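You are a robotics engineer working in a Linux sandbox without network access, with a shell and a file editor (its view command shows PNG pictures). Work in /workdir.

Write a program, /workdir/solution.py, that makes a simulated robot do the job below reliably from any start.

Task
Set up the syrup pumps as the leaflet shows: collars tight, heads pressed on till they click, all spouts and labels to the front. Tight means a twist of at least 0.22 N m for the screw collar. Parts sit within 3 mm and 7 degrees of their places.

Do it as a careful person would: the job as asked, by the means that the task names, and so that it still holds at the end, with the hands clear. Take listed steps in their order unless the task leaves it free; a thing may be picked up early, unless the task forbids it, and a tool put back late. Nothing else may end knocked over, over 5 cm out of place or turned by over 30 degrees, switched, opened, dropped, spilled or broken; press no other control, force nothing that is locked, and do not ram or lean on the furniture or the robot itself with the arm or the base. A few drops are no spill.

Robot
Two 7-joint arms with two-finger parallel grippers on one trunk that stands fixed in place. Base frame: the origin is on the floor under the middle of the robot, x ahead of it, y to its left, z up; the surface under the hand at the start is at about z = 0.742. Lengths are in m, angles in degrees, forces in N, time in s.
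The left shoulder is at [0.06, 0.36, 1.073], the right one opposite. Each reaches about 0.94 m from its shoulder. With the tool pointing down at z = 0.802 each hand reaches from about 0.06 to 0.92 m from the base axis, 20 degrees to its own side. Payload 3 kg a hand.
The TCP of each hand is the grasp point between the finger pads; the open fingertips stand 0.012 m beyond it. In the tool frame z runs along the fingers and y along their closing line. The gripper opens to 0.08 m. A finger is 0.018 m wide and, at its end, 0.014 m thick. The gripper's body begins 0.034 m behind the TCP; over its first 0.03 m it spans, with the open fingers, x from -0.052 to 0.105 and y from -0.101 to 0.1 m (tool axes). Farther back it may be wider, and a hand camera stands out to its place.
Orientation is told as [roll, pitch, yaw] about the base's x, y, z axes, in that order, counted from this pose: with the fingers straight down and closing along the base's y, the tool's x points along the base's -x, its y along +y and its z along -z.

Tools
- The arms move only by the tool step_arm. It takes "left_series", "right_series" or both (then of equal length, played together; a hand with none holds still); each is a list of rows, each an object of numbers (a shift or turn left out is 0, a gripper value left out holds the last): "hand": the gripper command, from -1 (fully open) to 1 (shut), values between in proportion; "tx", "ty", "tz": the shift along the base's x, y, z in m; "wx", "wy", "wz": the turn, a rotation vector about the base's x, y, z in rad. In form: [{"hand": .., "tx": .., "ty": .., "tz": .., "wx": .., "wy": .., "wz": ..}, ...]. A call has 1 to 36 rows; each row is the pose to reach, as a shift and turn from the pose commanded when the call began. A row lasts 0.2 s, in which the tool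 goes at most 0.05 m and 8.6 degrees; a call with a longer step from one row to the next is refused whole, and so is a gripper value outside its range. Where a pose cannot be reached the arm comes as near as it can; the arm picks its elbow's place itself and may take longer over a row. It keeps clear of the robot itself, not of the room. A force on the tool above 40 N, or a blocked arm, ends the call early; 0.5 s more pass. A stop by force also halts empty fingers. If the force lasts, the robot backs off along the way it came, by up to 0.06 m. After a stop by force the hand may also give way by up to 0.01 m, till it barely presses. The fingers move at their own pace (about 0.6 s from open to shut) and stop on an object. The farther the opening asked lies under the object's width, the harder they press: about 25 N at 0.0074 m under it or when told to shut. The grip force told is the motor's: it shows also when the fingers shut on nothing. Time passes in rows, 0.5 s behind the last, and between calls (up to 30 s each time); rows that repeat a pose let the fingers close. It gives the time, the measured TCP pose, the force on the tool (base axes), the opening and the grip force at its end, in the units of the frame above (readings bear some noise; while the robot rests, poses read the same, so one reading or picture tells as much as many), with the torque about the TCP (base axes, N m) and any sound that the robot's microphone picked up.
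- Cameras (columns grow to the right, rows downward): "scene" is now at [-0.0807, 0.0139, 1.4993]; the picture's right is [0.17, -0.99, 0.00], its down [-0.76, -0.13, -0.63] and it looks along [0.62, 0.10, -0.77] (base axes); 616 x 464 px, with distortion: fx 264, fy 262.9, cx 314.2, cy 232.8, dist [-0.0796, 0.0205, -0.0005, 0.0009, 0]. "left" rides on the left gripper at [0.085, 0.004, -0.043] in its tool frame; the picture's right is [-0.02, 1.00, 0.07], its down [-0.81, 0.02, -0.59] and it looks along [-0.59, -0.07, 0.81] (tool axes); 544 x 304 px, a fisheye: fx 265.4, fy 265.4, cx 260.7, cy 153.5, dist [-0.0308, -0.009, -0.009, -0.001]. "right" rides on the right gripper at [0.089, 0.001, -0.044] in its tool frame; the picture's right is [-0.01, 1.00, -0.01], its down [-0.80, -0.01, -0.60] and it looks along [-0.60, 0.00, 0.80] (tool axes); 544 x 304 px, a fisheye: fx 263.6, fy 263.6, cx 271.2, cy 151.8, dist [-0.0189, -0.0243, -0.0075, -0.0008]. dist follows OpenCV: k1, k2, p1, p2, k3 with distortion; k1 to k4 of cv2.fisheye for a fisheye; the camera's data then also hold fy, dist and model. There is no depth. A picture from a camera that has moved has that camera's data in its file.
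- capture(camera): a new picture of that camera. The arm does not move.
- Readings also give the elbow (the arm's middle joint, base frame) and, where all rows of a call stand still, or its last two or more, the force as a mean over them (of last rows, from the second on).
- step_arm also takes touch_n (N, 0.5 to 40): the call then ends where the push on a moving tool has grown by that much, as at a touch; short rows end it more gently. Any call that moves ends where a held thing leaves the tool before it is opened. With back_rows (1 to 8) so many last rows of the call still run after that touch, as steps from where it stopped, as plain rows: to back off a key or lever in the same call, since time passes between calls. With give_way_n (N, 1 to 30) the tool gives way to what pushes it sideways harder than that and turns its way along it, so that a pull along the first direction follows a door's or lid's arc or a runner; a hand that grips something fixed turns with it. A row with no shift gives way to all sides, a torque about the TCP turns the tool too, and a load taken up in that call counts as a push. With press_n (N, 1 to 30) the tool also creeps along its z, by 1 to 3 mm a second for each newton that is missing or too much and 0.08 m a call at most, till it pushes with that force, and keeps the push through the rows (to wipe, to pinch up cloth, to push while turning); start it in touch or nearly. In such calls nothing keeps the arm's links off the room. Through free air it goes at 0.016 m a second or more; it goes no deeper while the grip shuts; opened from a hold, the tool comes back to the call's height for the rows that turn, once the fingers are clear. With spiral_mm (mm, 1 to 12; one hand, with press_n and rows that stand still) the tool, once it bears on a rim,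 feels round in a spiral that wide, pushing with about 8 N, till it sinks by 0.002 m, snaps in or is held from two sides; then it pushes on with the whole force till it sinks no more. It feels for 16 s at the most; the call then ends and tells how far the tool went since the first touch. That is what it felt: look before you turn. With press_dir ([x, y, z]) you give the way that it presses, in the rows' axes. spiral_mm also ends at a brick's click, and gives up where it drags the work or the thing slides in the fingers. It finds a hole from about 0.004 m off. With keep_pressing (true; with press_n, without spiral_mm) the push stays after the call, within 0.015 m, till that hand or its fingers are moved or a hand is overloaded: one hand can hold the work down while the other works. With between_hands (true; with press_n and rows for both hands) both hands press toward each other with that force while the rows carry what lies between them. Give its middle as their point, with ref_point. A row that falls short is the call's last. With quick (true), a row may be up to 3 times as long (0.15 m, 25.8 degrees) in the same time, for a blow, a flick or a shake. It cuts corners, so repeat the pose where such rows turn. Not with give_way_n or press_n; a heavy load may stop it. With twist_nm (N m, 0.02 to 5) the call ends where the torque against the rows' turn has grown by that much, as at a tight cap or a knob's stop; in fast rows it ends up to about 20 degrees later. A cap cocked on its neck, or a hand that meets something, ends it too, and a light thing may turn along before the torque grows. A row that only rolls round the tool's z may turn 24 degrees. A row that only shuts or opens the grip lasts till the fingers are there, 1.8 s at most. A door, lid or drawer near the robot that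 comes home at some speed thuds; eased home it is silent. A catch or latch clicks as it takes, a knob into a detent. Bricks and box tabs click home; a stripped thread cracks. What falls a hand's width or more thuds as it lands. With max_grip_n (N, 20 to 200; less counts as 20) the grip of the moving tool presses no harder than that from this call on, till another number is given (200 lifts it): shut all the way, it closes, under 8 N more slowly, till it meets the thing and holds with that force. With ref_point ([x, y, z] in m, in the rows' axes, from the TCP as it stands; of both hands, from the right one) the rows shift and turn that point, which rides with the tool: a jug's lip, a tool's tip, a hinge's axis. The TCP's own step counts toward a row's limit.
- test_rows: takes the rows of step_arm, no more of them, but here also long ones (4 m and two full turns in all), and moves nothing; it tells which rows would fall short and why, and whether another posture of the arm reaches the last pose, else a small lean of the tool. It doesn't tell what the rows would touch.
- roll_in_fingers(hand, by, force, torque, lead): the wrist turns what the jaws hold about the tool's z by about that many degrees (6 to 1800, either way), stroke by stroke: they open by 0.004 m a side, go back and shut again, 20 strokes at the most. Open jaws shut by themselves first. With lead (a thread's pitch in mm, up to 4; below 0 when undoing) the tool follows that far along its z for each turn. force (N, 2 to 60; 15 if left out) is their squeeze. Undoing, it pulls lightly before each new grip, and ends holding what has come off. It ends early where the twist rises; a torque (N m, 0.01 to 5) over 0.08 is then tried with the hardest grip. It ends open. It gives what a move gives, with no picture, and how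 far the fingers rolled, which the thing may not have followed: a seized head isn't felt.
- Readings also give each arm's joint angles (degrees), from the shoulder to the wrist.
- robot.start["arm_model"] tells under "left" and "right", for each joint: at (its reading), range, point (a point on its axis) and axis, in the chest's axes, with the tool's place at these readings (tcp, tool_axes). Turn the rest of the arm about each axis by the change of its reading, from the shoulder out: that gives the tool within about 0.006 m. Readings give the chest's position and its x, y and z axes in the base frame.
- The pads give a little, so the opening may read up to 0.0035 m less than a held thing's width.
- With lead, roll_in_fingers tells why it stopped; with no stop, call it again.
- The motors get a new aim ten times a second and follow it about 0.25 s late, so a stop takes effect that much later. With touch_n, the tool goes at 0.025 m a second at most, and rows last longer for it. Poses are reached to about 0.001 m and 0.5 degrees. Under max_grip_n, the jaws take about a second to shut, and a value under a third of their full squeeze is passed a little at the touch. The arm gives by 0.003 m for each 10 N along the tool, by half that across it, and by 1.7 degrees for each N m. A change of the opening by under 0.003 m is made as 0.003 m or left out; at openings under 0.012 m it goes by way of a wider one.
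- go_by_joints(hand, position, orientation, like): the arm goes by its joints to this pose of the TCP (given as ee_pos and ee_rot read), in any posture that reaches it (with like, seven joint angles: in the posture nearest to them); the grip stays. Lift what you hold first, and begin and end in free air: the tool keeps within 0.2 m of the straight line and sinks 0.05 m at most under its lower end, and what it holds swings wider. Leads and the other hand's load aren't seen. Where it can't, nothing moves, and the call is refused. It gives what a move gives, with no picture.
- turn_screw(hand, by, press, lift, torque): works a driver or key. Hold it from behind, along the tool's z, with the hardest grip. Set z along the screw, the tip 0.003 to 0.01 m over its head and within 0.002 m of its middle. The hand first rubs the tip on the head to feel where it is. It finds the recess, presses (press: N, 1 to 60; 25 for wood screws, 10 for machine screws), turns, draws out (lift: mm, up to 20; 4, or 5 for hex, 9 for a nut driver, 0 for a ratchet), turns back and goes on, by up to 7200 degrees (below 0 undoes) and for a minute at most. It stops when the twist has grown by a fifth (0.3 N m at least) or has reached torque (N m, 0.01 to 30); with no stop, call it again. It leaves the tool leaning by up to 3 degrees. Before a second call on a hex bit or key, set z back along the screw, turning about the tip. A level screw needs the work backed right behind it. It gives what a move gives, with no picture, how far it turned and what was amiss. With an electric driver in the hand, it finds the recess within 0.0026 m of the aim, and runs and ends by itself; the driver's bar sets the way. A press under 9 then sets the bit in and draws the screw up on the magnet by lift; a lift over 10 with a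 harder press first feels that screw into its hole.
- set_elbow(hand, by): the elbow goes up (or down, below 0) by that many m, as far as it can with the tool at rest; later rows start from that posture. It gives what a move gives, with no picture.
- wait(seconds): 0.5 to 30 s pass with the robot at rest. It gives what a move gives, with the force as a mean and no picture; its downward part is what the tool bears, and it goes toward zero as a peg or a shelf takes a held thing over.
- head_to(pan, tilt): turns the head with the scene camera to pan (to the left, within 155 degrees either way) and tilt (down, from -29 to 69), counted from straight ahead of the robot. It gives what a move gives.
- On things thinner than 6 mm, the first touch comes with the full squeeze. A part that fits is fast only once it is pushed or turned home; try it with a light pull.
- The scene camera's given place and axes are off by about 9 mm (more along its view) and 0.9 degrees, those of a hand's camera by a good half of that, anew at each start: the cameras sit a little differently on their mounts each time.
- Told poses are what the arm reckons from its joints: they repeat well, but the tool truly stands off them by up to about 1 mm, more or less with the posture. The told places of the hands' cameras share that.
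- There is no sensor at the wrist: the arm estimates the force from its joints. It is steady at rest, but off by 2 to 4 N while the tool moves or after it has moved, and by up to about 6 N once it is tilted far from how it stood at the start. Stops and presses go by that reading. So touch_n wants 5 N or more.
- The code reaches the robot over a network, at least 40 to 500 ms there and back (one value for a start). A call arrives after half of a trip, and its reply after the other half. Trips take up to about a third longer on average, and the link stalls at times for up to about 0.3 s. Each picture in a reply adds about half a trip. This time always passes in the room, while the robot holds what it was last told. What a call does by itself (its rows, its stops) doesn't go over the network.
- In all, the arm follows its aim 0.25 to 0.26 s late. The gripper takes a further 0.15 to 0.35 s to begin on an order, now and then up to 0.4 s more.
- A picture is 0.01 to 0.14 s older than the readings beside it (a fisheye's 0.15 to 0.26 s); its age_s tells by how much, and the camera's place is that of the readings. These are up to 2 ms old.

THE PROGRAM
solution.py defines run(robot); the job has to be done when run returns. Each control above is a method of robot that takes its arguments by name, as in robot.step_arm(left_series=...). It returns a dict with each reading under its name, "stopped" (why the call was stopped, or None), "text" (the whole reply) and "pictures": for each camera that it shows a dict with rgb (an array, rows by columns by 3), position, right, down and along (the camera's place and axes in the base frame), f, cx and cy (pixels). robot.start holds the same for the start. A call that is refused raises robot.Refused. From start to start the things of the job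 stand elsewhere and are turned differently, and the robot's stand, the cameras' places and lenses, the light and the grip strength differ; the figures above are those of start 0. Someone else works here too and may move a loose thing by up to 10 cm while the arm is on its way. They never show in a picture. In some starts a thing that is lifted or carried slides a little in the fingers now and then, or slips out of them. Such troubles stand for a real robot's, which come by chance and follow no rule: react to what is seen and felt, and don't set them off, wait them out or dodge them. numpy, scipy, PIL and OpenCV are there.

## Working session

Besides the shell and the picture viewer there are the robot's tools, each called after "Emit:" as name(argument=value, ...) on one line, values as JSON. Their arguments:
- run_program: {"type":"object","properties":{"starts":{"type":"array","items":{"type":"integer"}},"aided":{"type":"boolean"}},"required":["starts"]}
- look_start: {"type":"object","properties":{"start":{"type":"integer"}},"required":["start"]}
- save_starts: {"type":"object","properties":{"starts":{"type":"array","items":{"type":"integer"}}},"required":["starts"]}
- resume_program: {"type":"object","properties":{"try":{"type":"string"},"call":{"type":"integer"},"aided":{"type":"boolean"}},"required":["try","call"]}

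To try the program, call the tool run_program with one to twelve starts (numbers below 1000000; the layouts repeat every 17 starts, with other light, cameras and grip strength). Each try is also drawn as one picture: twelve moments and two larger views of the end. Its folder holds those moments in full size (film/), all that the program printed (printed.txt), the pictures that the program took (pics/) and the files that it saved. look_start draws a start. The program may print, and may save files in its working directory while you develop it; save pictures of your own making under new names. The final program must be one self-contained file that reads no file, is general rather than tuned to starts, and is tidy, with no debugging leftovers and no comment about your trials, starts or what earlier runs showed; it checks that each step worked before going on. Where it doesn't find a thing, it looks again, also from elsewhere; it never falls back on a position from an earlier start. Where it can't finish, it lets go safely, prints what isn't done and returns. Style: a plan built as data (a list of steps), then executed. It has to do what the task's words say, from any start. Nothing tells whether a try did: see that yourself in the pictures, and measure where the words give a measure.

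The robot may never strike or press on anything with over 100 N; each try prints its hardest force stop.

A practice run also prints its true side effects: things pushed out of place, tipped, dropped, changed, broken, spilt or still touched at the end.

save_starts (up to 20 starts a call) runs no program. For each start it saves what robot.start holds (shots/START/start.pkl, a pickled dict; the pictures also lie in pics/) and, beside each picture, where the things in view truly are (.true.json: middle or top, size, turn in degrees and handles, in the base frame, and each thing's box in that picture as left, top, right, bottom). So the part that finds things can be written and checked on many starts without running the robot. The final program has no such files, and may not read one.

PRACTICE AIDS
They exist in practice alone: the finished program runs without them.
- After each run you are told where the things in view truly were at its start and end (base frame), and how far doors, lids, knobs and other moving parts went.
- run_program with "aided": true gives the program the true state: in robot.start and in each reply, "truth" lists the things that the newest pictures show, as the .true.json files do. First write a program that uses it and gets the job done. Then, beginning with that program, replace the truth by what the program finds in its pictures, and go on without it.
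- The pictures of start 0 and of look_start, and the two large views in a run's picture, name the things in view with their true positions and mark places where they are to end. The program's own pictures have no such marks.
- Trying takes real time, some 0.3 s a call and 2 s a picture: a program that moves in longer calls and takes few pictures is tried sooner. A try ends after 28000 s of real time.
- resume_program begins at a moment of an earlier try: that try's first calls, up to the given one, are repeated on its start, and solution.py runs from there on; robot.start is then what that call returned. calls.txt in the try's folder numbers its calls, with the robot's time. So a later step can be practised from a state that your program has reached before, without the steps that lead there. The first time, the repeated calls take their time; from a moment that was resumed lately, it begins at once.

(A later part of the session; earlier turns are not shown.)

View /workdir/runs/058_start206/film.png

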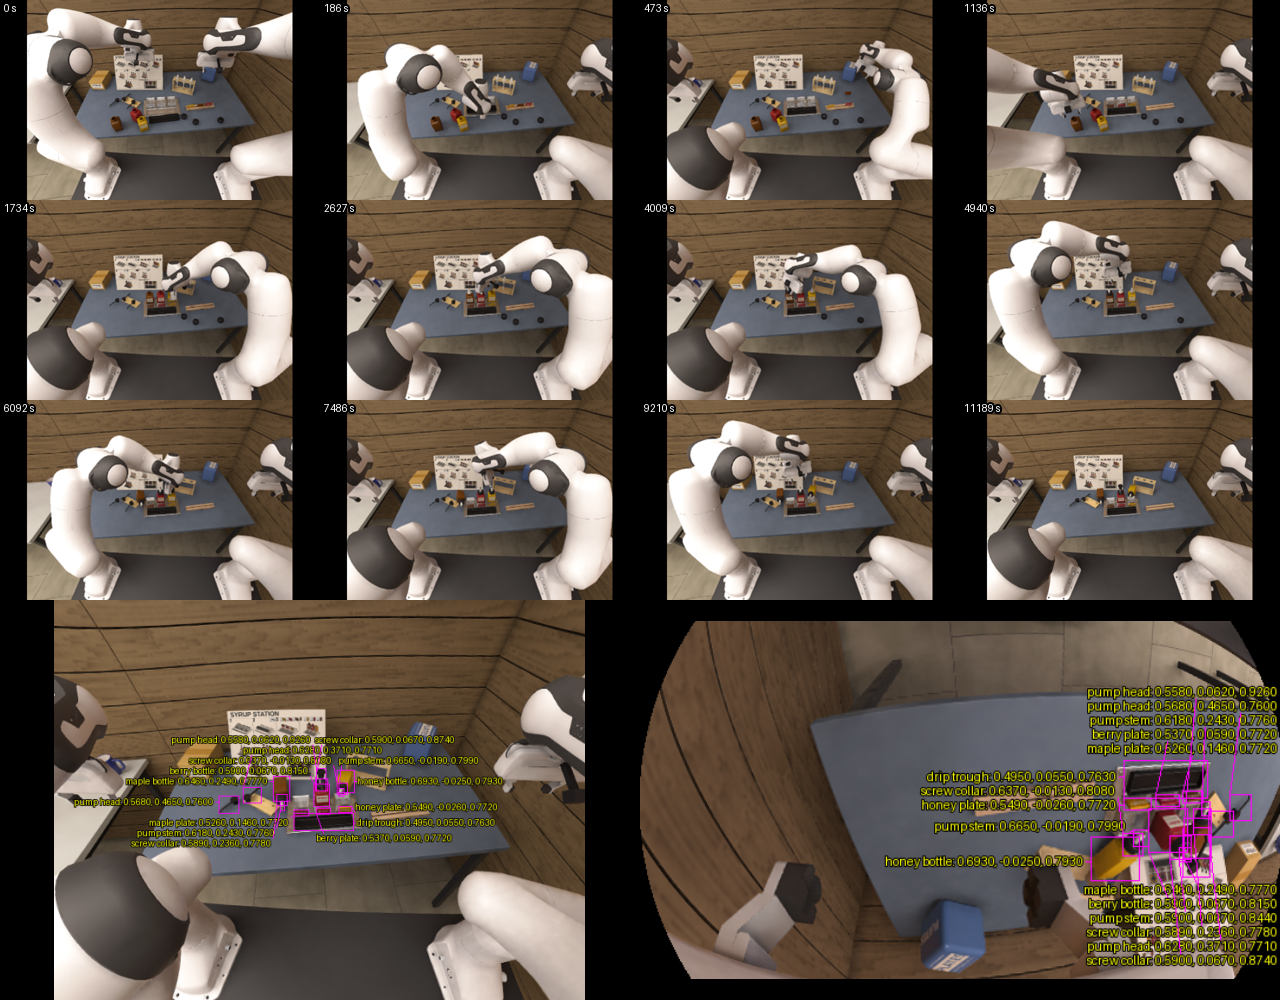

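```bash
cd /workdir && cat src/60_rig.py src/20_camera.py
```

```text
# ---------------------------------------------------------------------------------------------- moving and looking

# Views as (how far to the arm's own side the target lies, distance, yaw, lean): of the table, and round the rack.
OVERVIEWS = ((0.08, 0.44, 20, 15), (0.33, 0.42, 0, 5))
RACK_VIEWS = ((0, 0.29, -30, 12), (0, 0.25, 75, 22), (0, 0.31, 155, 18), (0.29, 0.40, 165, 18), (0.29, 0.36, 80, 28))
LONGEST_HOP = 0.45
TABLE_MIDDLE = (0.57, 0.07, NOMINAL_TABLE)
REBOUND = 0.8 * MM      # how far the tool rests above a surface after it has touched it


class Rig:
    """Both arms: moves them over the things, one at a time, and looks with their cameras."""

    def __init__(self, robot):
        self.link = Link(robot)
        self.world = World()
        self.arms = [Arm(self.link, side) for side in SIDES]
        self.planner = Planner(self.world, self.arms)
        for arm, partner in zip(self.arms, reversed(self.arms)):
            arm.partner = partner

    def park(self, but=None):
        for arm in self.arms:
            if arm is not but and gap_between(arm.pose, arm.home)[0] > 0.02:
                self.travel(arm, arm.home, alone=False)

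    def leeway(self, arm, tools, postures=None):
        """How far the arm and its load are above everything else at each of the poses."""
        balls = arm.kinematics.links(arm.kinematics.solve(tools)[0] if postures is None else postures)
        points = [gripper_cloud(tools), *(balls + corner for corner in lathe((0.03, -LINK_RADIUS), sides=4))]
        if arm.load is not None:
            points.append([arm.load.at(tool @ inverse(arm.grip.tool)).to_base(arm.load.shape.cloud[::5])
                           for tool in tools])
        return self.world.headroom(np.concatenate(points, axis=1), but=[arm.load]).min(1)

    def skyway(self, arm, target):
        """Poses from above the tool to above the target that pass over everything.

        They are as level and as straight as the reach allows; else they slope, or bend toward the shoulder."""
        straight, options = np.array([arm.pose, *arm.route(target, TRAVEL_SPEED)]), []
        for bend, slope in itertools.product((0, 2, 4), (0, 0.01, 0.025, 0.06)):
            way = np.pad(straight, ((bend, bend), (0, 0), (0, 0)), "edge")
            index, inward = np.arange(len(way))[:, None], (arm.shoulder - way[:, :3, 3]) * (1, 1, 0)
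            far = rises(np.linalg.norm(inward, axis=1, keepdims=True), 0.4, 0.65)
            way[:, :3, 3] += 0.04 * np.minimum(index, index[::-1]).clip(0, bend) * far * unit(inward)
            needed = way[:, 2, 3] - self.leeway(arm, way)
            way[:, 2, 3] = np.maximum(way[:, 2, 3], (needed - slope * np.abs(index - index.T)).max(1))
            beyond = arm.kinematics.solve(way)[1] <= 0
            if not beyond.any():
                return way
            options.append((beyond.mean() + (beyond * way[:, 2, 3])[[0, -1]].sum() * 100, way))
        return min(options, key=lambda option: option[0])[1]

    def cross(self, arm, target, alone=True):
        """Goes up, and across to above the target in as few hops as stay above everything."""
        if alone:
            self.park(but=arm)
        way, here = self.skyway(arm, target), 0
        postures, spare = arm.kinematics.solve(way)

        def hop_to(i):
            sweep = np.linspace(arm.joints, postures[i], 24)
            return (spare[i] > 0 and gap_between(arm.pose, way[i])[0] < LONGEST_HOP
                    and self.leeway(arm, arm.kinematics.tools(sweep), sweep).min() > -0.01
                    and arm.hop(way[i], postures[i]))

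        arm.move(way[0])
        while here < len(way) - 1:
            here = next(filter(hop_to, range(len(way) - 1, here, -1)), here + 1)
            if not arm.is_at(way[here]):
                arm.move(way[here], TRAVEL_SPEED)

    def descend(self, arm, target):
        """Goes down to the target, slowly once it is among the things."""
        among_things = max(-self.leeway(arm, [target])[0], 0)
        if arm.pose[2, 3] > target[2, 3] + among_things + 0.02:
            arm.move(shift(among_things * Z) @ target, TRAVEL_SPEED / 2)
        if arm.pose[2, 3] > target[2, 3] + 2 * MM:
            arm.creep(target)

    def travel(self, arm, target, opening=None, alone=True):
        self.cross(arm, target, alone)
        if opening is not None and abs(opening - arm.opening) > 2 * MM:
            arm.set_opening(opening)
        self.descend(arm, target)

    def tour(self, centre, stops):
        """Pictures by both hands from the stops round the centre pose, drawn in where they are out of reach."""
        views = []
        for arm, (aside, distance, yaw, lean) in itertools.product(self.arms, stops):
            target = apply(centre, (0, arm.outward * aside, 0.01))
            tool = arm.viewpoint(target, distance, -arm.outward * yaw, lean)
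            tools = [shift(unit((arm.shoulder - target) * (1, 1, 0)) * back) @ tool for back in np.arange(0, 0.3, 0.02)]
            free = self.world.headroom(gripper_cloud(tools)).min(1) > -0.03
            for index in np.flatnonzero(free & (arm.spare(tools) > 8))[:1]:
                self.travel(arm, tools[index], FULL_OPENING)
                views.append(arm.picture())
        return views

    def look(self, points, earlier=(), but=(), facing=None):
        """A close, clear picture of the points from another side than the earlier ones, or from where they face."""
        middle, others = points.mean(0), self.world.bodies(but=but)
        nearest = max(0.17, 2.3 * np.linalg.norm(points - middle, axis=1).max())
        sample = points[::len(points) // 16 + 1]
        options = []
        for arm in self.arms:
            tools = np.array([[arm.viewpoint(middle, nearest + more, yaw, lean) for more in np.arange(0, 0.25, 0.025)]
                              for yaw in range(0, 360, 20) for lean in (-16, 0, 16)])
            free = self.world.headroom(gripper_cloud(tools)[..., ::4, :]).min(-1) > 0
            free &= self.world.off_the_walls(tools)
            free[free] = arm.spare(tools[free]) > 12
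            for tool in (row[usable.argmax()] for row, usable in zip(tools, free) if usable.any()):
                eye = (tool @ arm.camera)[:3, 3]
                seen = np.mean(np.min([body.entry(eye, sample) for body in others], axis=0) > 0.98)
                news = min([rises(angle_between(eye - middle, view.eye - middle), 0, 55) for view in earlier] + [1])
                spread = np.linalg.svd(np.cross(points - middle, unit(eye - middle)), compute_uv=False)[1] / len(points)
                square = np.sqrt(spread) if facing is None else unit(eye - middle) @ facing - 0.3
                effort = np.dot(gap_between(arm.pose, tool), (1, 0.001)) + 5 * self.planner.troubles_at(tool, 0.07)
                options.append(((seen + 0.02) * news * square / np.linalg.norm(eye - middle) / (1 + effort), arm, tool))
        if not options:
            raise Trouble("no hand gets a view of the place")
        _, arm, tool = max(options, key=lambda option: option[0])
        with self.planner.trying(tool):
            self.travel(arm, tool, FULL_OPENING)
        return arm.picture()

    def looks(self, points, count, but=(), earlier=()):
        """The earlier views and so many more."""
        views = list(earlier)
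        for _ in range(count):
            views.append(self.look(points, views, but))
        return views

    def find_rack(self, aside):
        """Finds the rack and the leaflet from high up, then calibrates the cameras on it; returns the pictures."""
        world, views = self.world, self.tour(shift(np.add(TABLE_MIDDLE, aside)), OVERVIEWS)
        world.find_rack(views)
        world.find_leaflet(views)
        rack = world.bodies("rack")[0]
        for arm in self.arms:
            arm.home = arm.parking_place(np.clip(0.5 - abs(rack.middle - arm.shoulder)[1], 0, 0.2))
        views += self.tour(rack.pose, RACK_VIEWS)
        calibrate(world, views, [rack], (12, 8, 6, 4, 3))
        for arm in self.arms:
            arm.mount.known = True
        calibrate(world, views, [rack], (3, 3, 2, 2))
        if fit(rack.at(rack.pose), views, [], STILL_SLACK, (3, 3)) < RACK_FOUND:
            raise Trouble("the rack is not where it seemed to be")
        return views

    def touch_rack(self):
        """Finds the table's height by touching the floor of the rack's tray with the fingertips."""
        world, rack = self.world, self.world.bodies("rack")[0]
        spots = [rack.at(rack.pose @ shift(np.array([TRAY_X, y, FLOOR]) * MM * rack.scale)).pose for y in (-40, 0, 40)]
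        tools = [shift(FINGERTIP * MM * Z) @ spot @ turn(Z, yaw) @ DOWN for spot in spots for yaw in (0, 180)]
        rooms = [clearance(shift(-5 * MM * Z) @ tool, 0, world.cloud(but=[rack])) for tool in tools]
        options = [(min(spare / 30, 1) + 50 * room, arm, tool)
                   for arm in self.arms for spare, room, tool in zip(arm.spare(tools), rooms, tools)]
        _, arm, tool = max(options, key=lambda option: option[0])
        self.travel(arm, shift(15 * MM * Z) @ tool, opening=0)
        if not arm.feel(shift(-15 * MM * Z) @ tool):
            raise Trouble("the rack's floor was not felt")
        world.resize(1, arm.pose[2, 3] - tool[2, 3] - REBOUND)
        world.table_slack = 0.001 * MM
        arm.move(shift(30 * MM * Z) @ tool)

    def take_stock(self, views, kinds):
        """Finds the things of these kinds that are not known yet, looking from more places while one is missing."""
        world, rack = self.world, self.world.bodies("rack")[0]
        for aside in (None, -0.1, 0.1):
            if aside:
                views = views + self.tour(rack.pose @ shift(aside * X), RACK_VIEWS[2:] + OVERVIEWS)
            for kind in kinds if views else ():
                world.gather(kind, views)
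            if all(len(world.bodies(kind)) == INVENTORY[kind] for kind in kinds):
                break
        for three in map(world.bodies, PRINTS):
            if len(three) == 3 and not three[0].flavour:
                world.tell_flavours(three, views)

    def survey(self, aside):
        """Finds everything on the table, beginning with views that lie this far aside from its middle."""
        world, views = self.world, self.find_rack(aside)
        for tall in ("bottle", "stand"):
            world.gather(tall, views)
        self.touch_rack()
        calibrate(world, views, world.bodies("rack"), (8, 6, 4, 3, 3, 2, 2, 2))
        world.find_leaflet(views)
        world.known = world.bodies("rack", "leaflet")
        world.find_table(views)
        self.take_stock(views, INVENTORY)

    def read_order(self):
        """The flavours from left to right as the leaflet shows them."""
        world, rack, views = self.world, self.world.bodies("rack")[0], []
        for _ in range(5):
            leaflets = world.bodies("leaflet")
            if leaflets:
                panel = leaflet_panel(leaflets[0], 5, 9)[:, 1:-1].reshape(-1, 3)
                views.append(self.look(panel, views, leaflets, apply(pose(leaflets[0].pose[:3, :3]), (-0.88, 0, 0.48))))
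                order = read_leaflet(leaflets[0], views[-1])
                if order:
                    return order
            views.append(self.look(rack.to_base(box((200, 330), (0, 400), (0, 150)) * MM), views, leaflets, -X))
            world.find_leaflet(views)
        raise Trouble("the leaflet can't be read")

    def search_for(self, part, views, radius):
        """Looks for a lost part within the radius of its last place, and then closely where it seems to be."""
        world = self.world
        if radius < 0.2:
            round_it = lathe((radius, 0.02), (radius / 2, 0.02), sides=8) + (*part.middle[:2], world.table)
            views = views + self.looks(round_it, 5, but=[part])
        else:
            views = self.tour(world.bodies("rack")[0].pose @ shift((0.1 - radius / 4) * X), RACK_VIEWS + OVERVIEWS)
        if world.find_again(part, views, radius):
            world.find_again(part, views + self.looks(world.open_points(part), 3, but=[part]), 0.05 + part.shape.radius)

    def locate(self, part):
        """Measures the part where it was last seen, or else searches in ever wider rounds; returns close views."""
        world, views = self.world, []
        for radius in (0.13, 0.3, 0.8, None):
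            if not part.lost:
                views = self.looks(world.open_points(part), 2, but=[part])
                if part.steady and world.confirm(part, views):
                    return views
                views = self.looks(world.open_points(part), 2, but=[part], earlier=views)
                if world.remeasure(part, views, lenient=radius in (0.8, None)):
                    return views
            if radius and not part.fast:
                self.search_for(part, views, radius)
        raise Impasse(f"the {part.kind} is not to be found")

    def find_print(self, part, views):
        """Turns the model's front to the part's label or lettering, looking at face after face till that is clear."""
        faces, others = faces_of(part), self.world.bodies(but=[part])
        unvisited = [face for face in faces if face.pose[2, 0] < 0.5]
        while True:
            scores = {face: print_score(face, views, others) for face in faces}
            best, second = sorted(faces, key=lambda face: -scores[face])[:2]
            if scores[best] > scores[second] + 0.3 or not unvisited:
                part.pose = best.pose
                return
            face = max(unvisited, key=scores.get)
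            unvisited.remove(face)
            views = views + [self.look(print_patches(face)[0].reshape(-1, 3), (), [part], -face.pose[:3, 0])]


# ---------------------------------------------------------------------------------------------- cameras

GAMMA = 2.2


@dataclass(eq=False)
class Mount:
    """How a camera truly sits, counted from the place that the robot tells for it."""
    error: np.ndarray = field(default_factory=pose)
    known: bool = False
    table_tint: np.ndarray = None


class View:
    """One picture of a hand's fisheye camera."""

    def __init__(self, picture, mount, tool, opening):
        axes = np.column_stack([picture["right"], picture["down"], picture["along"]])
        self.told = pose(Rotation.from_matrix(axes).as_matrix(), picture["position"])
        self.mount = mount
        self.wobble = np.zeros(6)
        self.focal = np.array([picture["f"], picture["fy"]])
        self.centre = np.array([picture["cx"], picture["cy"]])
        self.distortion = picture["dist"]
        self.light = cv2.GaussianBlur(np.asarray(picture["rgb"], np.float32) ** GAMMA, (0, 0), 0.7)
        self.image = self.light ** (1 / GAMMA)
        self.size = np.array(self.image.shape[1::-1])
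        self.fingers = Body("fingers", finger_shape(round(opening / MM)), tool)
        self.pads = Body("pads", pad_shape(), tool, colour="dark") if opening > 0.0795 else None

    @property
    def pose(self):
        return nudged(self.told @ self.mount.error, self.wobble)

    @property
    def eye(self):
        return self.pose[:3, 3]

    @cached_property
    def colours(self):
        return colour_maps(self)

    def project(self, points):
        """Pixels of the points, and whether each lies in the picture."""
        local = apply(inverse(self.pose), points)
        k = self.distortion
        aside = np.maximum(np.hypot(local[..., 0], local[..., 1]), 1e-9)
        angle = np.arctan2(aside, local[..., 2])
        square = angle ** 2
        bent = angle * (1 + square * (k[0] + square * (k[1] + square * (k[2] + square * k[3]))))
        pixels = local[..., :2] * (bent / aside)[..., None] * self.focal + self.centre
        return pixels, (angle < 1.0) & ((pixels > 3) & (pixels < self.size - 4)).all(-1)

    def sample(self, image, pixels):
        flat = np.clip(pixels, -9, 9999).reshape(-1, 2).astype(np.float32)
        grid = np.resize(flat, (len(flat) // 256 + 1, 256, 2))
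        values = cv2.remap(image, grid, None, cv2.INTER_LINEAR, borderMode=cv2.BORDER_REPLICATE)
        return values.reshape(-1, *image.shape[2:])[:len(flat)].reshape(pixels.shape[:-1] + image.shape[2:])

    def unhidden(self, points, bodies, margin=1.0 * MM, fingers=True):
        """Which points lie in the picture with neither the fingers nor one of the bodies in front of them."""
        eye = self.eye
        free = self.project(points)[1]
        blockers = [(body, margin) for body in bodies]
        if fingers:
            blockers.append((self.fingers, 1.5 * MM if self.mount.known else 8 * MM))
        for body, room in blockers:
            free[free] = body.entry(eye, points[free], room) > 1
        return free

    def depth_map(self, bodies, colour):
        """For each pixel, how far off it can show something new of this colour, given the fingers and the bodies."""
        depth = np.full(self.image.shape[:2], 9.0, np.float32)
        pieces = [(0 if colour in LOOKS_LIKE.get(body.kind, [body.colour]) else
                   np.linalg.norm(piece - self.eye, axis=1).max(), piece)
                  for body in [*bodies, self.fingers] for piece in map(body.to_base, body.shape.pieces)]
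        for distance, piece in sorted(pieces, key=lambda entry: -entry[0]):
            if np.ptp(piece, axis=0).max() > 0.2:
                piece = np.linspace(piece[:, None], piece[None], 7).reshape(-1, 3)
                piece = piece[unit(piece - self.eye) @ self.pose[:3, 2] > 0.2]
            pixels, inside = self.project(piece)
            if inside.any():
                cv2.fillConvexPoly(depth, cv2.convexHull(pixels.round().astype(np.int32)), float(distance))
        return cv2.erode(depth, np.ones((5, 5) if self.mount.known else (31, 31)))


LOOKS_LIKE = {"rack": ("white", "metal"), "leaflet": ("white", "metal", "wood", "dark")}
```

```bash
cd /workdir && cat src/70_handling.py
```

```text
# ---------------------------------------------------------------------------------------------- handling

@dataclass(frozen=True)
class Seat:
    """How a kind of part sits on the thing under it. Lengths are in mm."""
    base: str
    x: float
    z: float
    spins: tuple        # turns about the vertical that leave it right
    rim: float          # how far above the seat it can first meet something
    leeway: float       # up to this height above the seat it has gone in
    askew: float = 6.5  # by how many degrees it may seem to be turned


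ANY_SPIN = tuple(range(0, 360, 30))
SEATS = {
    "trough": Seat("rack", TRAY_X, FLOOR, (0, 180), 8, 2.7),
    "plate": Seat("rack", SLOT_X, FLOOR, (0,), 14, 4),
    "bottle": Seat("rack", POCKET_X, FLOOR, (0,), 33, 4),
    "stem": Seat("bottle", 0, 11, ANY_SPIN, 109, 4),
    "collar": Seat("stem", 0, 103, ANY_SPIN, 60, 12),
    "head": Seat("stem", 0, 144, (0,), 17, 8.5, askew=3),
}
STEM_TOP, THREAD_PITCH, THREAD_TRAVEL, UPSIDE_DOWN_PROUD = 155.0, 3.0, 7.5, 14.5
PLACE_TOLERANCE, TIGHT = 3 * MM, 0.22
CLINGING_FORCE, CLICK_FORCE = 8, 30

# The offsets from which a part feels for its seat, one after the other.
OFFSETS = [0 * X, 0 * X, *directions(Z, 2.2 * MM * Y, (0, 120, 240, 180, 300, 60))]

# The way down to a seat begins with short steps, in which the arm takes out its sideways error.
CENTRING_STEPS = np.array([2, 4, 6]) * MM

# How far a load may be expected to lie off in the fingers, and how it may have slid (mm) and swung in them.
IN_HAND_SLACK = np.array([1 * MM, 0.1 * MM, 1 * MM, 0.003, 0.01, 0.003])
SLIDES = [(0, angle) for angle in (0, -8, 8, -17, 17, -30, 30)] + [(slide, 0) for slide in (7, 14, 21, 28)]


class Hands:
    """Takes parts, seats them, screws and presses."""

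    def __init__(self, rig):
        self.rig, self.world, self.planner = rig, rig.world, rig.planner
        self.origin = None      # where the latest part was taken

    def sits(self, part, goal):
        """Whether the part is in its seat."""
        seat, offset = SEATS[part.kind], part.pose[:3, 3] - goal[:3, 3]
        if seat.spins == ANY_SPIN:
            offset = part.to_base(part.shape.high * Z) - part.at(goal).to_base(part.shape.high * Z)
            angle = angle_between(part.pose[:3, 2], Z)
        else:
            angle = min(gap_between(part.pose, goal @ turn(Z, spin))[1] for spin in seat.spins)
        return (np.linalg.norm(offset[:2]) < PLACE_TOLERANCE and -10 * MM < offset[2] < seat.leeway * MM
                and angle < seat.askew)

    @staticmethod
    def standoff(part, tool):
        """The shift back along the tool that brings the fingertips clear of the part."""
        local = apply(inverse(tool), part.to_base(part.shape.cloud))
        return shift((local[np.abs(local[:, 0]) < 0.03, 2].min(initial=0.0) - (FINGERTIP + 12) * MM) * Z)

    @staticmethod
    def shut(part, arm, grip):
        """Shuts the fingers on the part, which they centre and square up."""
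        arm.set_opening(0)
        if not grip.width * (0.6 if grip.rough else 1) - 4.5 * MM < arm.opening < grip.width + 2.5 * MM:
            part.lost = True
            raise Trouble(f"the fingers did not close on the {part.kind}")
        slip = (inverse(part.pose @ grip.tool) @ arm.pose)[:3, 3] * (1, 0, 1)
        arm.load, arm.grip = part, replace(grip, tool=grip.tool @ shift(slip))

    def take(self, part, arm, grip):
        """Takes the part, after a look from just above it that it is still there."""
        back = self.standoff(part, part.pose @ grip.tool) @ shift(-0.02 * grip.rough * Z)
        opening = self.planner.opening_for(part, part.pose @ grip.tool, grip.width)
        with self.planner.trying(part.pose @ grip.tool):
            self.rig.travel(arm, part.pose @ grip.tool @ back, opening)
            if not self.world.confirm(part, [arm.picture()]):
                raise Trouble(f"the {part.kind} is no longer where it was")
            self.origin = part.pose
            arm.creep(part.pose @ grip.tool)
            self.shut(part, arm, grip)
        if grip.rough:
            arm.move(arm.pose @ back)

    def hand_over(self, first, second):
        """Passes the load from the arm of the first leg to that of the second."""
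        giver, taker, part = first.arm, second.arm, first.arm.load
        approach = second.grip.tool @ shift(-0.08 * Z)
        self.rig.travel(giver, first.place @ giver.grip.tool)
        self.measure_load(giver)
        giver.move(first.place @ giver.grip.tool)
        self.rig.travel(taker, part.pose @ approach, second.grip.width + 4 * LEAST_GAP, alone=False)
        self.measure_load(giver, doubt=0.04, views=[taker.picture()])
        with self.planner.trying(first.place @ first.grip.tool):
            if room_between(giver.grip, second.grip) < 0:
                raise Trouble(f"the {part.kind} has turned too far in the fingers")
            taker.move(part.pose @ approach)
            taker.creep(part.pose @ second.grip.tool)
            self.shut(part, taker, second.grip)
        self.let_go(giver, giver.grip.width + 3 * LEAST_GAP)
        giver.move(giver.pose @ shift(-0.05 * Z))

    def measure_load(self, arm, doubt=0.17, views=()):
        """Finds how the load lies in the fingers. It counts as slid or swung if that fits better by the doubt."""
        part, views, tool = arm.load, [arm.picture(), *views], arm.pose
        others = self.world.bodies(but=[part]) + [views[0].fingers]
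        lever = np.eye(6)
        lever[:3, 3:] = np.cross(part.pose[:3, 3] - tool[:3, 3], np.eye(3))
        spread = lever @ np.kron(np.eye(2), tool[:3, :3]) * IN_HAND_SLACK
        if part.kind == "head" or arm.grip.rough:
            spread[:, [3, 5]] *= 10
        slack, held = spread @ spread.T, part.at(part.pose)
        merit = fit(held, views, others, slack, (5, 4, 4, 3, 3), stray=0.4 * MM)
        merits, trust = ({}, 0) if arm.has_closed_in else ({held: merit}, merit)
        downward = tool[2, 1] * tool[:3, 1] - Z
        slides = [shift(slide * MM * downward) @ tool @ turn(Y, angle) @ inverse(tool) for slide, angle in SLIDES]
        for slid in [part.at(slide @ part.pose) for slide in slides] + spout_turns(part):
            merit = fit(slid, views, others, 9 * slack, (15, 11, 8, 6, 4, 3, 3), stray=0.4 * MM)
            distance, swung = gap_between(slid.pose @ arm.grip.tool, tool)
            merits[slid] = merit - doubt - swung / 300 - 50 * distance * trust
        part.pose = max(merits, key=merits.get).pose
        arm.grip = replace(arm.grip, tool=inverse(part.pose) @ tool, width=min(arm.grip.width, arm.opening + 3 * MM))

    def carry(self, arm, place):
        """Lifts the load, higher if it has slid, brings it over the place and sees how it lies in the fingers."""
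        arm.move(self.rig.skyway(arm, place @ arm.grip.tool)[0])
        if arm.has_closed_in:
            self.measure_load(arm)
        self.rig.cross(arm, place @ arm.grip.tool)
        self.measure_load(arm)

    def lower(self, arm, goal):
        """Lowers the load till it sits at the goal, feeling round in a spiral where it bears on a rim.

        A head only gets a light push there, as stirring the stem would work the collar loose."""
        part, seat = arm.load, SEATS[arm.load.kind]
        deep_enough = goal[2, 3] + seat.leeway * MM * part.scale + arm.grip.drop / 1.5
        height = seat.rim * MM * part.scale + 12 * MM
        self.carry(arm, shift(height * Z) @ goal)
        with self.planner.trying(goal @ arm.grip.tool):
            for offset in OFFSETS:
                seated = shift(offset) @ goal @ arm.grip.tool
                if clearance(shift(arm.grip.drop * Z) @ seated, arm.grip.width, self.world.cloud([part])) < -2 * MM:
                    raise Trouble(f"the {part.kind} has slid too far in the fingers")
                self.rig.descend(arm, shift(height * Z) @ seated)
                arm.creep(shift(height * Z) @ seated)
                stages = (*(height - CENTRING_STEPS), arm.grip.drop or -2 * MM)
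                touched = any(arm.feel(shift(stage * Z) @ seated) for stage in stages)
                on_rim = touched and (arm.grip.drop or part.pose[2, 3] > deep_enough)
                if on_rim and part.kind == "head":
                    arm.press_down(10)
                elif on_rim:
                    arm.spiral()
                if part.pose[2, 3] < deep_enough:
                    return
                arm.move(shift(6 * MM * Z) @ arm.pose)
                self.measure_load(arm, doubt=0.04)
                height = part.pose[2, 3] - goal[2, 3]
            raise Trouble(f"the {part.kind} does not go into its seat")

    def let_go(self, arm, opening=None):
        """Opens the fingers and draws them back from the load.

        They are rocked loose if a pad clings to it; at a bottle's thin wall that need not show as a pull."""
        part, arm.load = arm.load, None
        opening = opening or self.planner.opening_for(part, arm.pose, max(arm.opening, arm.grip.width))
        arm.set_opening(opening)
        for again, (axis, angle) in enumerate([(Z, 3), (Y, 3), (Z, 5), (Y, 5)]):
            pull = abs(arm.reading("wrist_force") @ arm.pose[:3, 1])
            if arm.opening < opening - 4 * MM or pull > CLINGING_FORCE or (part.kind == "bottle" and not again):
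                arm.follow([arm.aim @ turn(axis, angle * step) for step in (1, 2, 3, 2, 1, 0, -1, -2, -3, -2, -1, 0)])
        arm.move(arm.pose @ self.standoff(part, arm.pose))

    def set_down(self, arm, place):
        """Lowers the load onto the table at the place and lets it go."""
        part = arm.load
        self.carry(arm, place)
        self.rig.descend(arm, shift(25 * MM * Z) @ place @ arm.grip.tool)
        arm.feel(shift(-1.5 * MM * Z) @ place @ arm.grip.tool)
        self.let_go(arm)
        part.pose, part.steady = place, False

    def put_down(self, arm):
        """Puts the load back where it was taken or on a free place, or else on whatever is under it."""
        part, arm.grip = arm.load, replace(arm.grip, drop=0.0)
        places = [self.origin, *self.world.free_places(part)]
        costs = self.planner.costs(part, places, [arm.grip])[self.rig.arms.index(arm), :, 0]
        costs[0] += -2 if self.origin[2, 2] > 0.99 and not arm.grip.rough else np.inf
        with suppress(Trouble):
            if np.isinf(costs.min()):
                self.rig.travel(arm, shift((places[1] - part.pose)[:3, 3] * (1, 1, 0)) @ arm.pose)
            elif costs.argmin():
                self.set_down(arm, places[costs.argmin()])
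            else:
                self.lower(arm, self.origin)
                self.let_go(arm)
                part.pose = self.origin
        if arm.load is not None:
            arm.feel(shift((self.world.table - arm.pose[2, 3]) * Z) @ arm.pose)
            self.let_go(arm)

    def bring(self, part, goal):
        """Brings the part to its seat, or to where it can be taken in a better grip. A head is pressed on at once."""
        legs, seated = self.planner.legs(part, [goal @ turn(Z, spin) for spin in SEATS[part.kind].spins])
        self.take(part, legs[0].arm, legs[0].grip)
        if len(legs) > 1:
            self.hand_over(*legs)
        arm, place, clicks = legs[-1].arm, legs[-1].place, self.rig.link.clicks
        if not seated:
            self.set_down(arm, place)
            return
        self.lower(arm, place)
        if part.kind == "head":
            arm.press_down(CLICK_FORCE)
            part.fast, part.steady = self.rig.link.clicks > clicks, False
        self.let_go(arm)
        if part.kind == "head" and not part.fast:
            self.press(part, place)
        part.pose = pose(place[:3, :3], (*part.pose[:2, 3], place[2, 3]))

    @staticmethod
    def upright_tool(arm, point):
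        """The pose straight down at the point that leaves the wrist in the middle of its range."""
        tools = [shift(point) @ turn(Z, yaw) @ DOWN for yaw in range(0, 360, 15)]
        return tools[np.argmin(np.abs(np.degrees(arm.kinematics.solve(tools)[0][:, 6]) - WRIST_MIDDLE))]

    def stand_over(self, point, opening):
        """Brings the TCP of the handier arm to the point, straight from above; returns that arm."""
        arm = max(self.rig.arms, key=lambda arm: arm.spare([self.upright_tool(arm, point)])[0])
        self.rig.travel(arm, self.upright_tool(arm, point), opening)
        return arm

    @staticmethod
    def run_down(arm, point):
        """Rolls the collar between the fingers till the twist rises, for five turns at most."""
        for _ in range(10):
            arm.move(pose(arm.pose[:3, :3], point + THREAD_PITCH * MM / 2 * Z))
            reply = arm.command("roll_in_fingers", hand=arm.side, by=180, force=15, torque=0.4, lead=THREAD_PITCH)
            if reply["stopped"]:
                return

    @staticmethod
    def sound(arm, depth):
        """The height of what the fingertips meet within this depth under them."""
        tool = arm.aim
        touched, height = arm.feel(shift(-depth * Z) @ tool), arm.pose[2, 3] - FINGERTIP * MM - REBOUND
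        arm.move(tool)
        if not touched:
            raise Trouble("the fingertips met nothing")
        return height

    @staticmethod
    def wind_up(arm):
        """Grips the collar and turns on till it is well tight or the fingers slip; returns the twist that it bore.

        The torque reading has an offset, which is taken in the same turn with the fingers open."""
        opening, idle = arm.opening, arm.roll(4, 1.5)
        arm.set_opening(0)
        gripped = arm.roll(2, 3.5)
        while len(gripped) < 16 and np.mean(gripped[-2:]) - np.mean(idle) < 2.5 * TIGHT:
            gripped += arm.roll(1, 3.5)
        arm.set_opening(opening)
        return ndimage.uniform_filter1d(gripped, 6).max() - np.mean(idle + arm.roll(4, 1.5))

    def tighten(self, collar, stem):
        """Runs the collar down its thread, feels that it is down, and winds it tight, with the palm over the stem."""
        point = stem.to_base(STEM_TOP * MM * Z) - (PALM - 2) * MM * Z
        point[:2] = (point + collar.middle)[:2] / 2
        down = shift((*point[:2], self.world.seat_pose("collar", stem, 0)[2, 3] - THREAD_TRAVEL * MM * collar.scale))
        opening = 2 * collar.shape.high[0] * collar.scale + 12 * MM
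        arm = self.stand_over(point + THREAD_PITCH * MM / 2 * Z, opening)
        self.run_down(arm, point)
        arm.move(self.upright_tool(arm, point + 28 * MM * Z))
        arm.set_opening(24 * MM)
        proud = self.sound(arm, 31 * MM) - collar.at(down).corners[:, 2].max()
        if proud > UPSIDE_DOWN_PROUD * MM * collar.scale:
            collar.pose = shift((proud + collar.shape.high[2] * collar.scale) * Z) @ down @ turn(X, 180)
        if proud > THREAD_PITCH * MM:
            raise Trouble("the collar's thread does not take")
        collar.pose, collar.fast, stem.fast = down, True, True
        arm.set_opening(opening)
        for margin in (0.05, 0.03, 0.01):
            arm.move(self.upright_tool(arm, point))
            if self.wind_up(arm) > TIGHT + margin:
                return
        raise Trouble("the collar does not come tight")

    def press(self, head, goal):
        """Presses the head home and level with the shut fingertips, less hard if it has clicked already."""
        top = head.at(goal).to_base(head.shape.high * Z)
        arm, clicks = self.stand_over(top + (FINGERTIP + 22) * MM * Z, opening=0), self.rig.link.clicks
        tool = arm.aim
        if not arm.feel(shift(-28 * MM * Z) @ tool):
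            head.fast = False
            raise Trouble("the head was not felt")
        arm.press_down(CLICK_FORCE - 10 * head.fast)
        head.fast |= self.rig.link.clicks > clicks
        arm.move(tool)
        if self.sound(arm, 28 * MM) > top[2] + 2.5 * MM and not head.fast:
            raise Trouble("the head does not click")
        head.pose, head.fast = shift(goal[:3, 3]) @ turn(Z, heading(head.pose[:3, 0])), True

    def turn_spout(self, head, goal):
        """Turns a head that is fast on its stem to the front, by its knob."""
        knob, opening = head.to_base((head.shape.high - 1.5 * MM) * Z), 2 * head.shape.high[0] + 14 * MM
        ways = [[shift(knob) @ turn(Z, heading(place[:3, 0]) + side) @ DOWN for place in (head.pose, goal)]
                for side in (0, 180)]
        arm, (start, end) = max(itertools.product(self.rig.arms, ways), key=lambda way: way[0].spare(way[1]).min())
        self.rig.travel(arm, start, opening)
        arm.set_opening(0)
        arm.move(end)
        arm.set_opening(opening)
```

```bash
cd /workdir && cat src/30_fit.py; cat dev/p; ls dev; cat dev/x9 | head -20
```

```text
# ---------------------------------------------------------------------------------------------- edge fitting

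@dataclass
class Edges:
    """Points on a body's edges as one picture shows them."""
    points: np.ndarray      # in the base frame
    pixels: np.ndarray
    normals: np.ndarray     # across the edge in the picture, outward on an outline
    gains: np.ndarray       # pixels along the normal for each m that the point moves
    outline: np.ndarray     # whether the body ends here


def visible_edges(body, view, others, inner=False, limit=260):
    """Points on the body's outline and, if asked, on its inner edges."""
    shape, eye = body.shape, view.eye
    sight = body.to_model(eye) - shape.edge_points
    facing = np.einsum("nij,nj->ni", shape.edge_normals, sight) > 0
    sharp = np.einsum("ni,ni->n", shape.edge_normals[:, 0], shape.edge_normals[:, 1]) < 0.5
    rim = facing[:, 0] != facing[:, 1]
    chosen = np.flatnonzero(rim | (sharp & facing[:, 0] & inner))
    outward = unit(shape.edge_normals[chosen].sum(1)) @ body.pose[:3, :3].T
    points = body.to_base(shape.edge_points[chosen])
    across = unit(np.cross(shape.edge_directions[chosen] @ body.pose[:3, :3].T, points - eye))
    across *= np.where(np.einsum("ni,ni->n", across, outward) < 0, -1, 1)[:, None]
    probes = points + 0.4 * MM * np.where(rim[chosen, None], across, outward)
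    own = body.entry(eye, probes)
    keep = np.flatnonzero(own > 1 if inner else np.isinf(own))
    keep = keep[view.unhidden(probes[keep] + 1.5 * MM * unit(eye - probes[keep]), others, 0.5 * MM,
                              fingers=body is not view.pads)]
    keep = keep[::len(keep) // (limit * (3 if inner else 1)) + 1]
    points, across = points[keep], across[keep]
    pixels = view.project(points)[0]
    slopes = (view.project(points[:, None] + 0.1 * MM * np.eye(3))[0] - pixels[:, None]) / (0.1 * MM)
    along = np.einsum("nij,ni->nj", slopes, np.cross(across, points - eye))
    normals = unit(along[:, ::-1] * (1, -1))
    normals *= np.where(np.einsum("nij,ni,nj->n", slopes, across, normals) < 0, -1, 1)[:, None]
    return Edges(points, pixels, normals, np.einsum("nij,nj->ni", slopes, normals), np.isinf(own[keep]))


def match_edges(body, view, edges, reach):
    """How many pixels along its normal each edge lies in the picture, and how clear it is there (0 to 1)."""
    steps = np.arange(-reach - 2.0, reach + 2.1, 0.5)
    line = edges.pixels[:, None] + steps[:, None] * edges.normals[:, None]
    aside = 1.5 * (edges.normals[:, ::-1] * (1, -1))[:, None]
    profile = sum(view.sample(view.light, line + side * aside) for side in (-1, 0, 1)) / 3
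    change = np.linalg.norm(profile[:, 4:-2] - profile[:, 2:-4], axis=-1)
    before, peak, after = change[:, :-2], change[:, 1:-1], change[:, 2:]
    logs = np.log(profile ** (1 / GAMMA) + 25)
    contrast = np.linalg.norm(logs[:, 6:-2] - logs[:, 2:-6], axis=-1)
    own = view.sample(view.colours[body.colour] - view.colours["table"], line)
    if body.colour == "dark":
        own = 0.3 * own - logs @ (-1, 0.7, 2)
    right_way = np.where(edges.outline[:, None], np.clip(0.4 + 1.2 * (own[:, :-8] - own[:, 8:]), 0.1, 1), 1)
    merit = ((peak >= before) & (peak > after)) * right_way * contrast ** 2 / (contrast ** 2 + 0.09 ** 2)
    offsets = steps[4:-4]
    best = np.argmax(merit ** 2 * contrast ** 0.3 * np.exp(-(offsets / reach) ** 2), axis=1)
    at = np.arange(len(best)), best
    bend = np.minimum(before[at] - 2 * peak[at] + after[at], -1e-6)
    return offsets[best] + np.clip(0.25 * (before[at] - after[at]) / bend, -0.5, 0.5), merit[at]


def edge_equations(body, view, others, reach):
    """Edges, their offsets in the picture, and robust weights."""
    inner = body.kind in ("rack", "trough") and reach <= 3
    edges = visible_edges(body, view, [other for other in others if other is not body], inner)
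    offsets, merit = match_edges(body, view, edges, reach)
    return edges, offsets, merit / (1 + (offsets / (0.3 * reach)) ** 2)


def motion_rows(edges, pivot):
    """How each edge offset answers to a twist about the pivot."""
    return np.hstack([edges.gains, np.cross(edges.points - pivot, edges.gains)])


def confirmed_share(body, weights, gains):
    """The share of the edges that are matched. The trough's short ends count as much as its long sides."""
    share = weights.sum() / max(len(weights), 12)
    if body.kind != "trough":
        return share
    endwise = np.square(unit(gains) @ body.pose[:3, 1])
    return np.sqrt(share * (weights @ endwise + 12 * share) / (endwise.sum() + 12))


def fit(body, views, others, slack, reaches, stray=0.6 * MM):
    """Moves the body onto its edges in the views; returns the share of its visible edges that they confirm.

    slack is how far each part of a twist may be expected to go (or their covariance), and stray how far the body
    may seem to lie off in a single view."""
    start, strays, matches = body.pose, np.zeros((len(views), 3)), []
    prior = np.eye(6 + strays.size) / stray ** 2
    prior[:6, :6] = np.linalg.inv(np.diag(np.square(slack)) if np.ndim(slack) == 1 else slack)
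    for reach in reaches:
        normal, pull = prior.copy(), prior @ np.r_[twist_between(body.pose, start), -strays.ravel()]
        matches = []
        for i, view in enumerate(views):
            edges, offsets, weights = edge_equations(body.at(shift(strays[i]) @ body.pose), view, others, reach)
            rows = np.hstack([motion_rows(edges, body.pose[:3, 3]), edges.gains])
            where = np.r_[:6, 6 + 3 * i:9 + 3 * i]
            normal[np.ix_(where, where)] += EDGE_TRUST * rows.T @ (rows * weights[:, None])
            pull[where] += EDGE_TRUST * rows.T @ (offsets * weights)
            matches.append((weights, edges.gains))
        step = np.linalg.solve(normal, pull)
        body.pose, strays = nudged(body.pose, step[:6]), strays + step[6:].reshape(-1, 3)
    return confirmed_share(body, *map(np.concatenate, zip(*matches)))


def calibrate(world, views, bodies, reaches):
    """Fits the bodies' places, the kit's scale, the table's height and the cameras' mounts to all views at once.

    Each hand's own finger pads help, since they are where the tool is."""
    mounts = list({id(view.mount): view.mount for view in views}.values())
    column = {id(thing): 2 + 6 * i for i, thing in enumerate([*mounts, *views, *bodies])}
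    size = 2 + 6 * len(column)

    def block(thing):
        return column[id(thing)] + np.arange(6)

    for reach in reaches:
        normal, pull = np.zeros((size, size)), np.zeros(size)
        normal[[0, 1], [0, 1]] = 1 / np.square([0.03, world.table_slack])
        priors = [(m, MOUNT_SLACK, twist_between(m.error, pose())) for m in mounts]
        priors += [(view, WOBBLE_SLACK, -view.wobble) for view in views]
        priors += [(body, LEVEL_SLACK, np.zeros(6)) for body in bodies]
        for thing, slack, wish in priors:
            normal[block(thing), block(thing)] += 1 / slack ** 2
            pull[block(thing)] += wish / slack ** 2
        for view, body in itertools.product(views, bodies):
            edges, offsets, weights = edge_equations(body, view, world.bodies(), reach)
            camera = -motion_rows(edges, view.eye)
            growth = np.einsum("ni,ni->n", edges.gains, edges.points - (*body.pose[:2, 3], world.table))
            rows = np.column_stack([growth, edges.gains[:, 2], camera @ np.kron(np.eye(2), view.told[:3, :3]),
                                    camera, motion_rows(edges, body.pose[:3, 3])])
            where = np.r_[0, 1, block(view.mount), block(view), block(body)]
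            normal[np.ix_(where, where)] += EDGE_TRUST * rows.T @ (rows * weights[:, None])
            pull[where] += EDGE_TRUST * rows.T @ (offsets * weights)
        for view in (view for view in views if view.pads):
            edges, offsets, weights = edge_equations(view.pads, view, [], reach + 2)
            rows, where = -motion_rows(edges, view.eye), block(view.mount)
            offsets, rows = offsets + rows @ view.wobble, rows @ np.kron(np.eye(2), view.told[:3, :3])
            normal[np.ix_(where, where)] += PAD_TRUST * rows.T @ (rows * weights[:, None])
            pull[where] += PAD_TRUST * rows.T @ (offsets * weights)
        step = np.linalg.solve(normal, pull)
        world.resize(1 + step[0], step[1])
        for mount in mounts:
            mount.error = nudged(mount.error, step[block(mount)])
        for view in views:
            view.wobble = view.wobble + step[block(view)]
        for body in bodies:
            body.pose = nudged(body.pose, step[block(body)] * (1, 1, 0, 0, 0, 1))


EDGE_TRUST, PAD_TRUST = 0.25, 0.08
MOUNT_SLACK = np.array([4 * MM] * 3 + [0.008] * 3)
WOBBLE_SLACK = np.array([0.3 * MM] * 3 + [0.0008] * 3)
LEVEL_SLACK = np.array([10 * MM, 10 * MM, 0.01 * MM, 1e-4, 1e-4, 0.3])
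FREE_SLACK = np.array([10 * MM, 10 * MM, 3 * MM, 0.15, 0.15, 0.3])
STILL_SLACK = np.array([0.8 * MM, 0.8 * MM, 0.01 * MM, 1e-4, 1e-4, 0.012])
NEAR, FAR = (4, 3, 3, 2, 2), (15, 11, 8, 6, 4, 3, 2, 2)
#!/bin/bash
# dev/p <<'E' python E : run a snippet with tools imported
cd /workdir; (echo "import sys; sys.path.insert(0,'/workdir/dev'); from tools import *"; cat) > tmp/_s$$.py; python3 tmp/_s$$.py "$@"; rm tmp/_s$$.py
C
L
S
T
ba.py
ba0.py
base0.py
build.sh
cam0.py
drop.py
e
ed.py
exp1.py
exp2.py
exp3.py
exp4.py
exp5.py
exp6.py
exp7.py
exp8.py
exp9.py
exp_base.py
lib.py
log.py
mont.py
ortho.py
p
par.sh
resume.py
survey1.py
tools.py
unused.py
v.py
w.py
x9
#!/bin/bash
cd /workdir; (cat dev/exp9.py; echo "CONF=dict($1)") > solution.py
```

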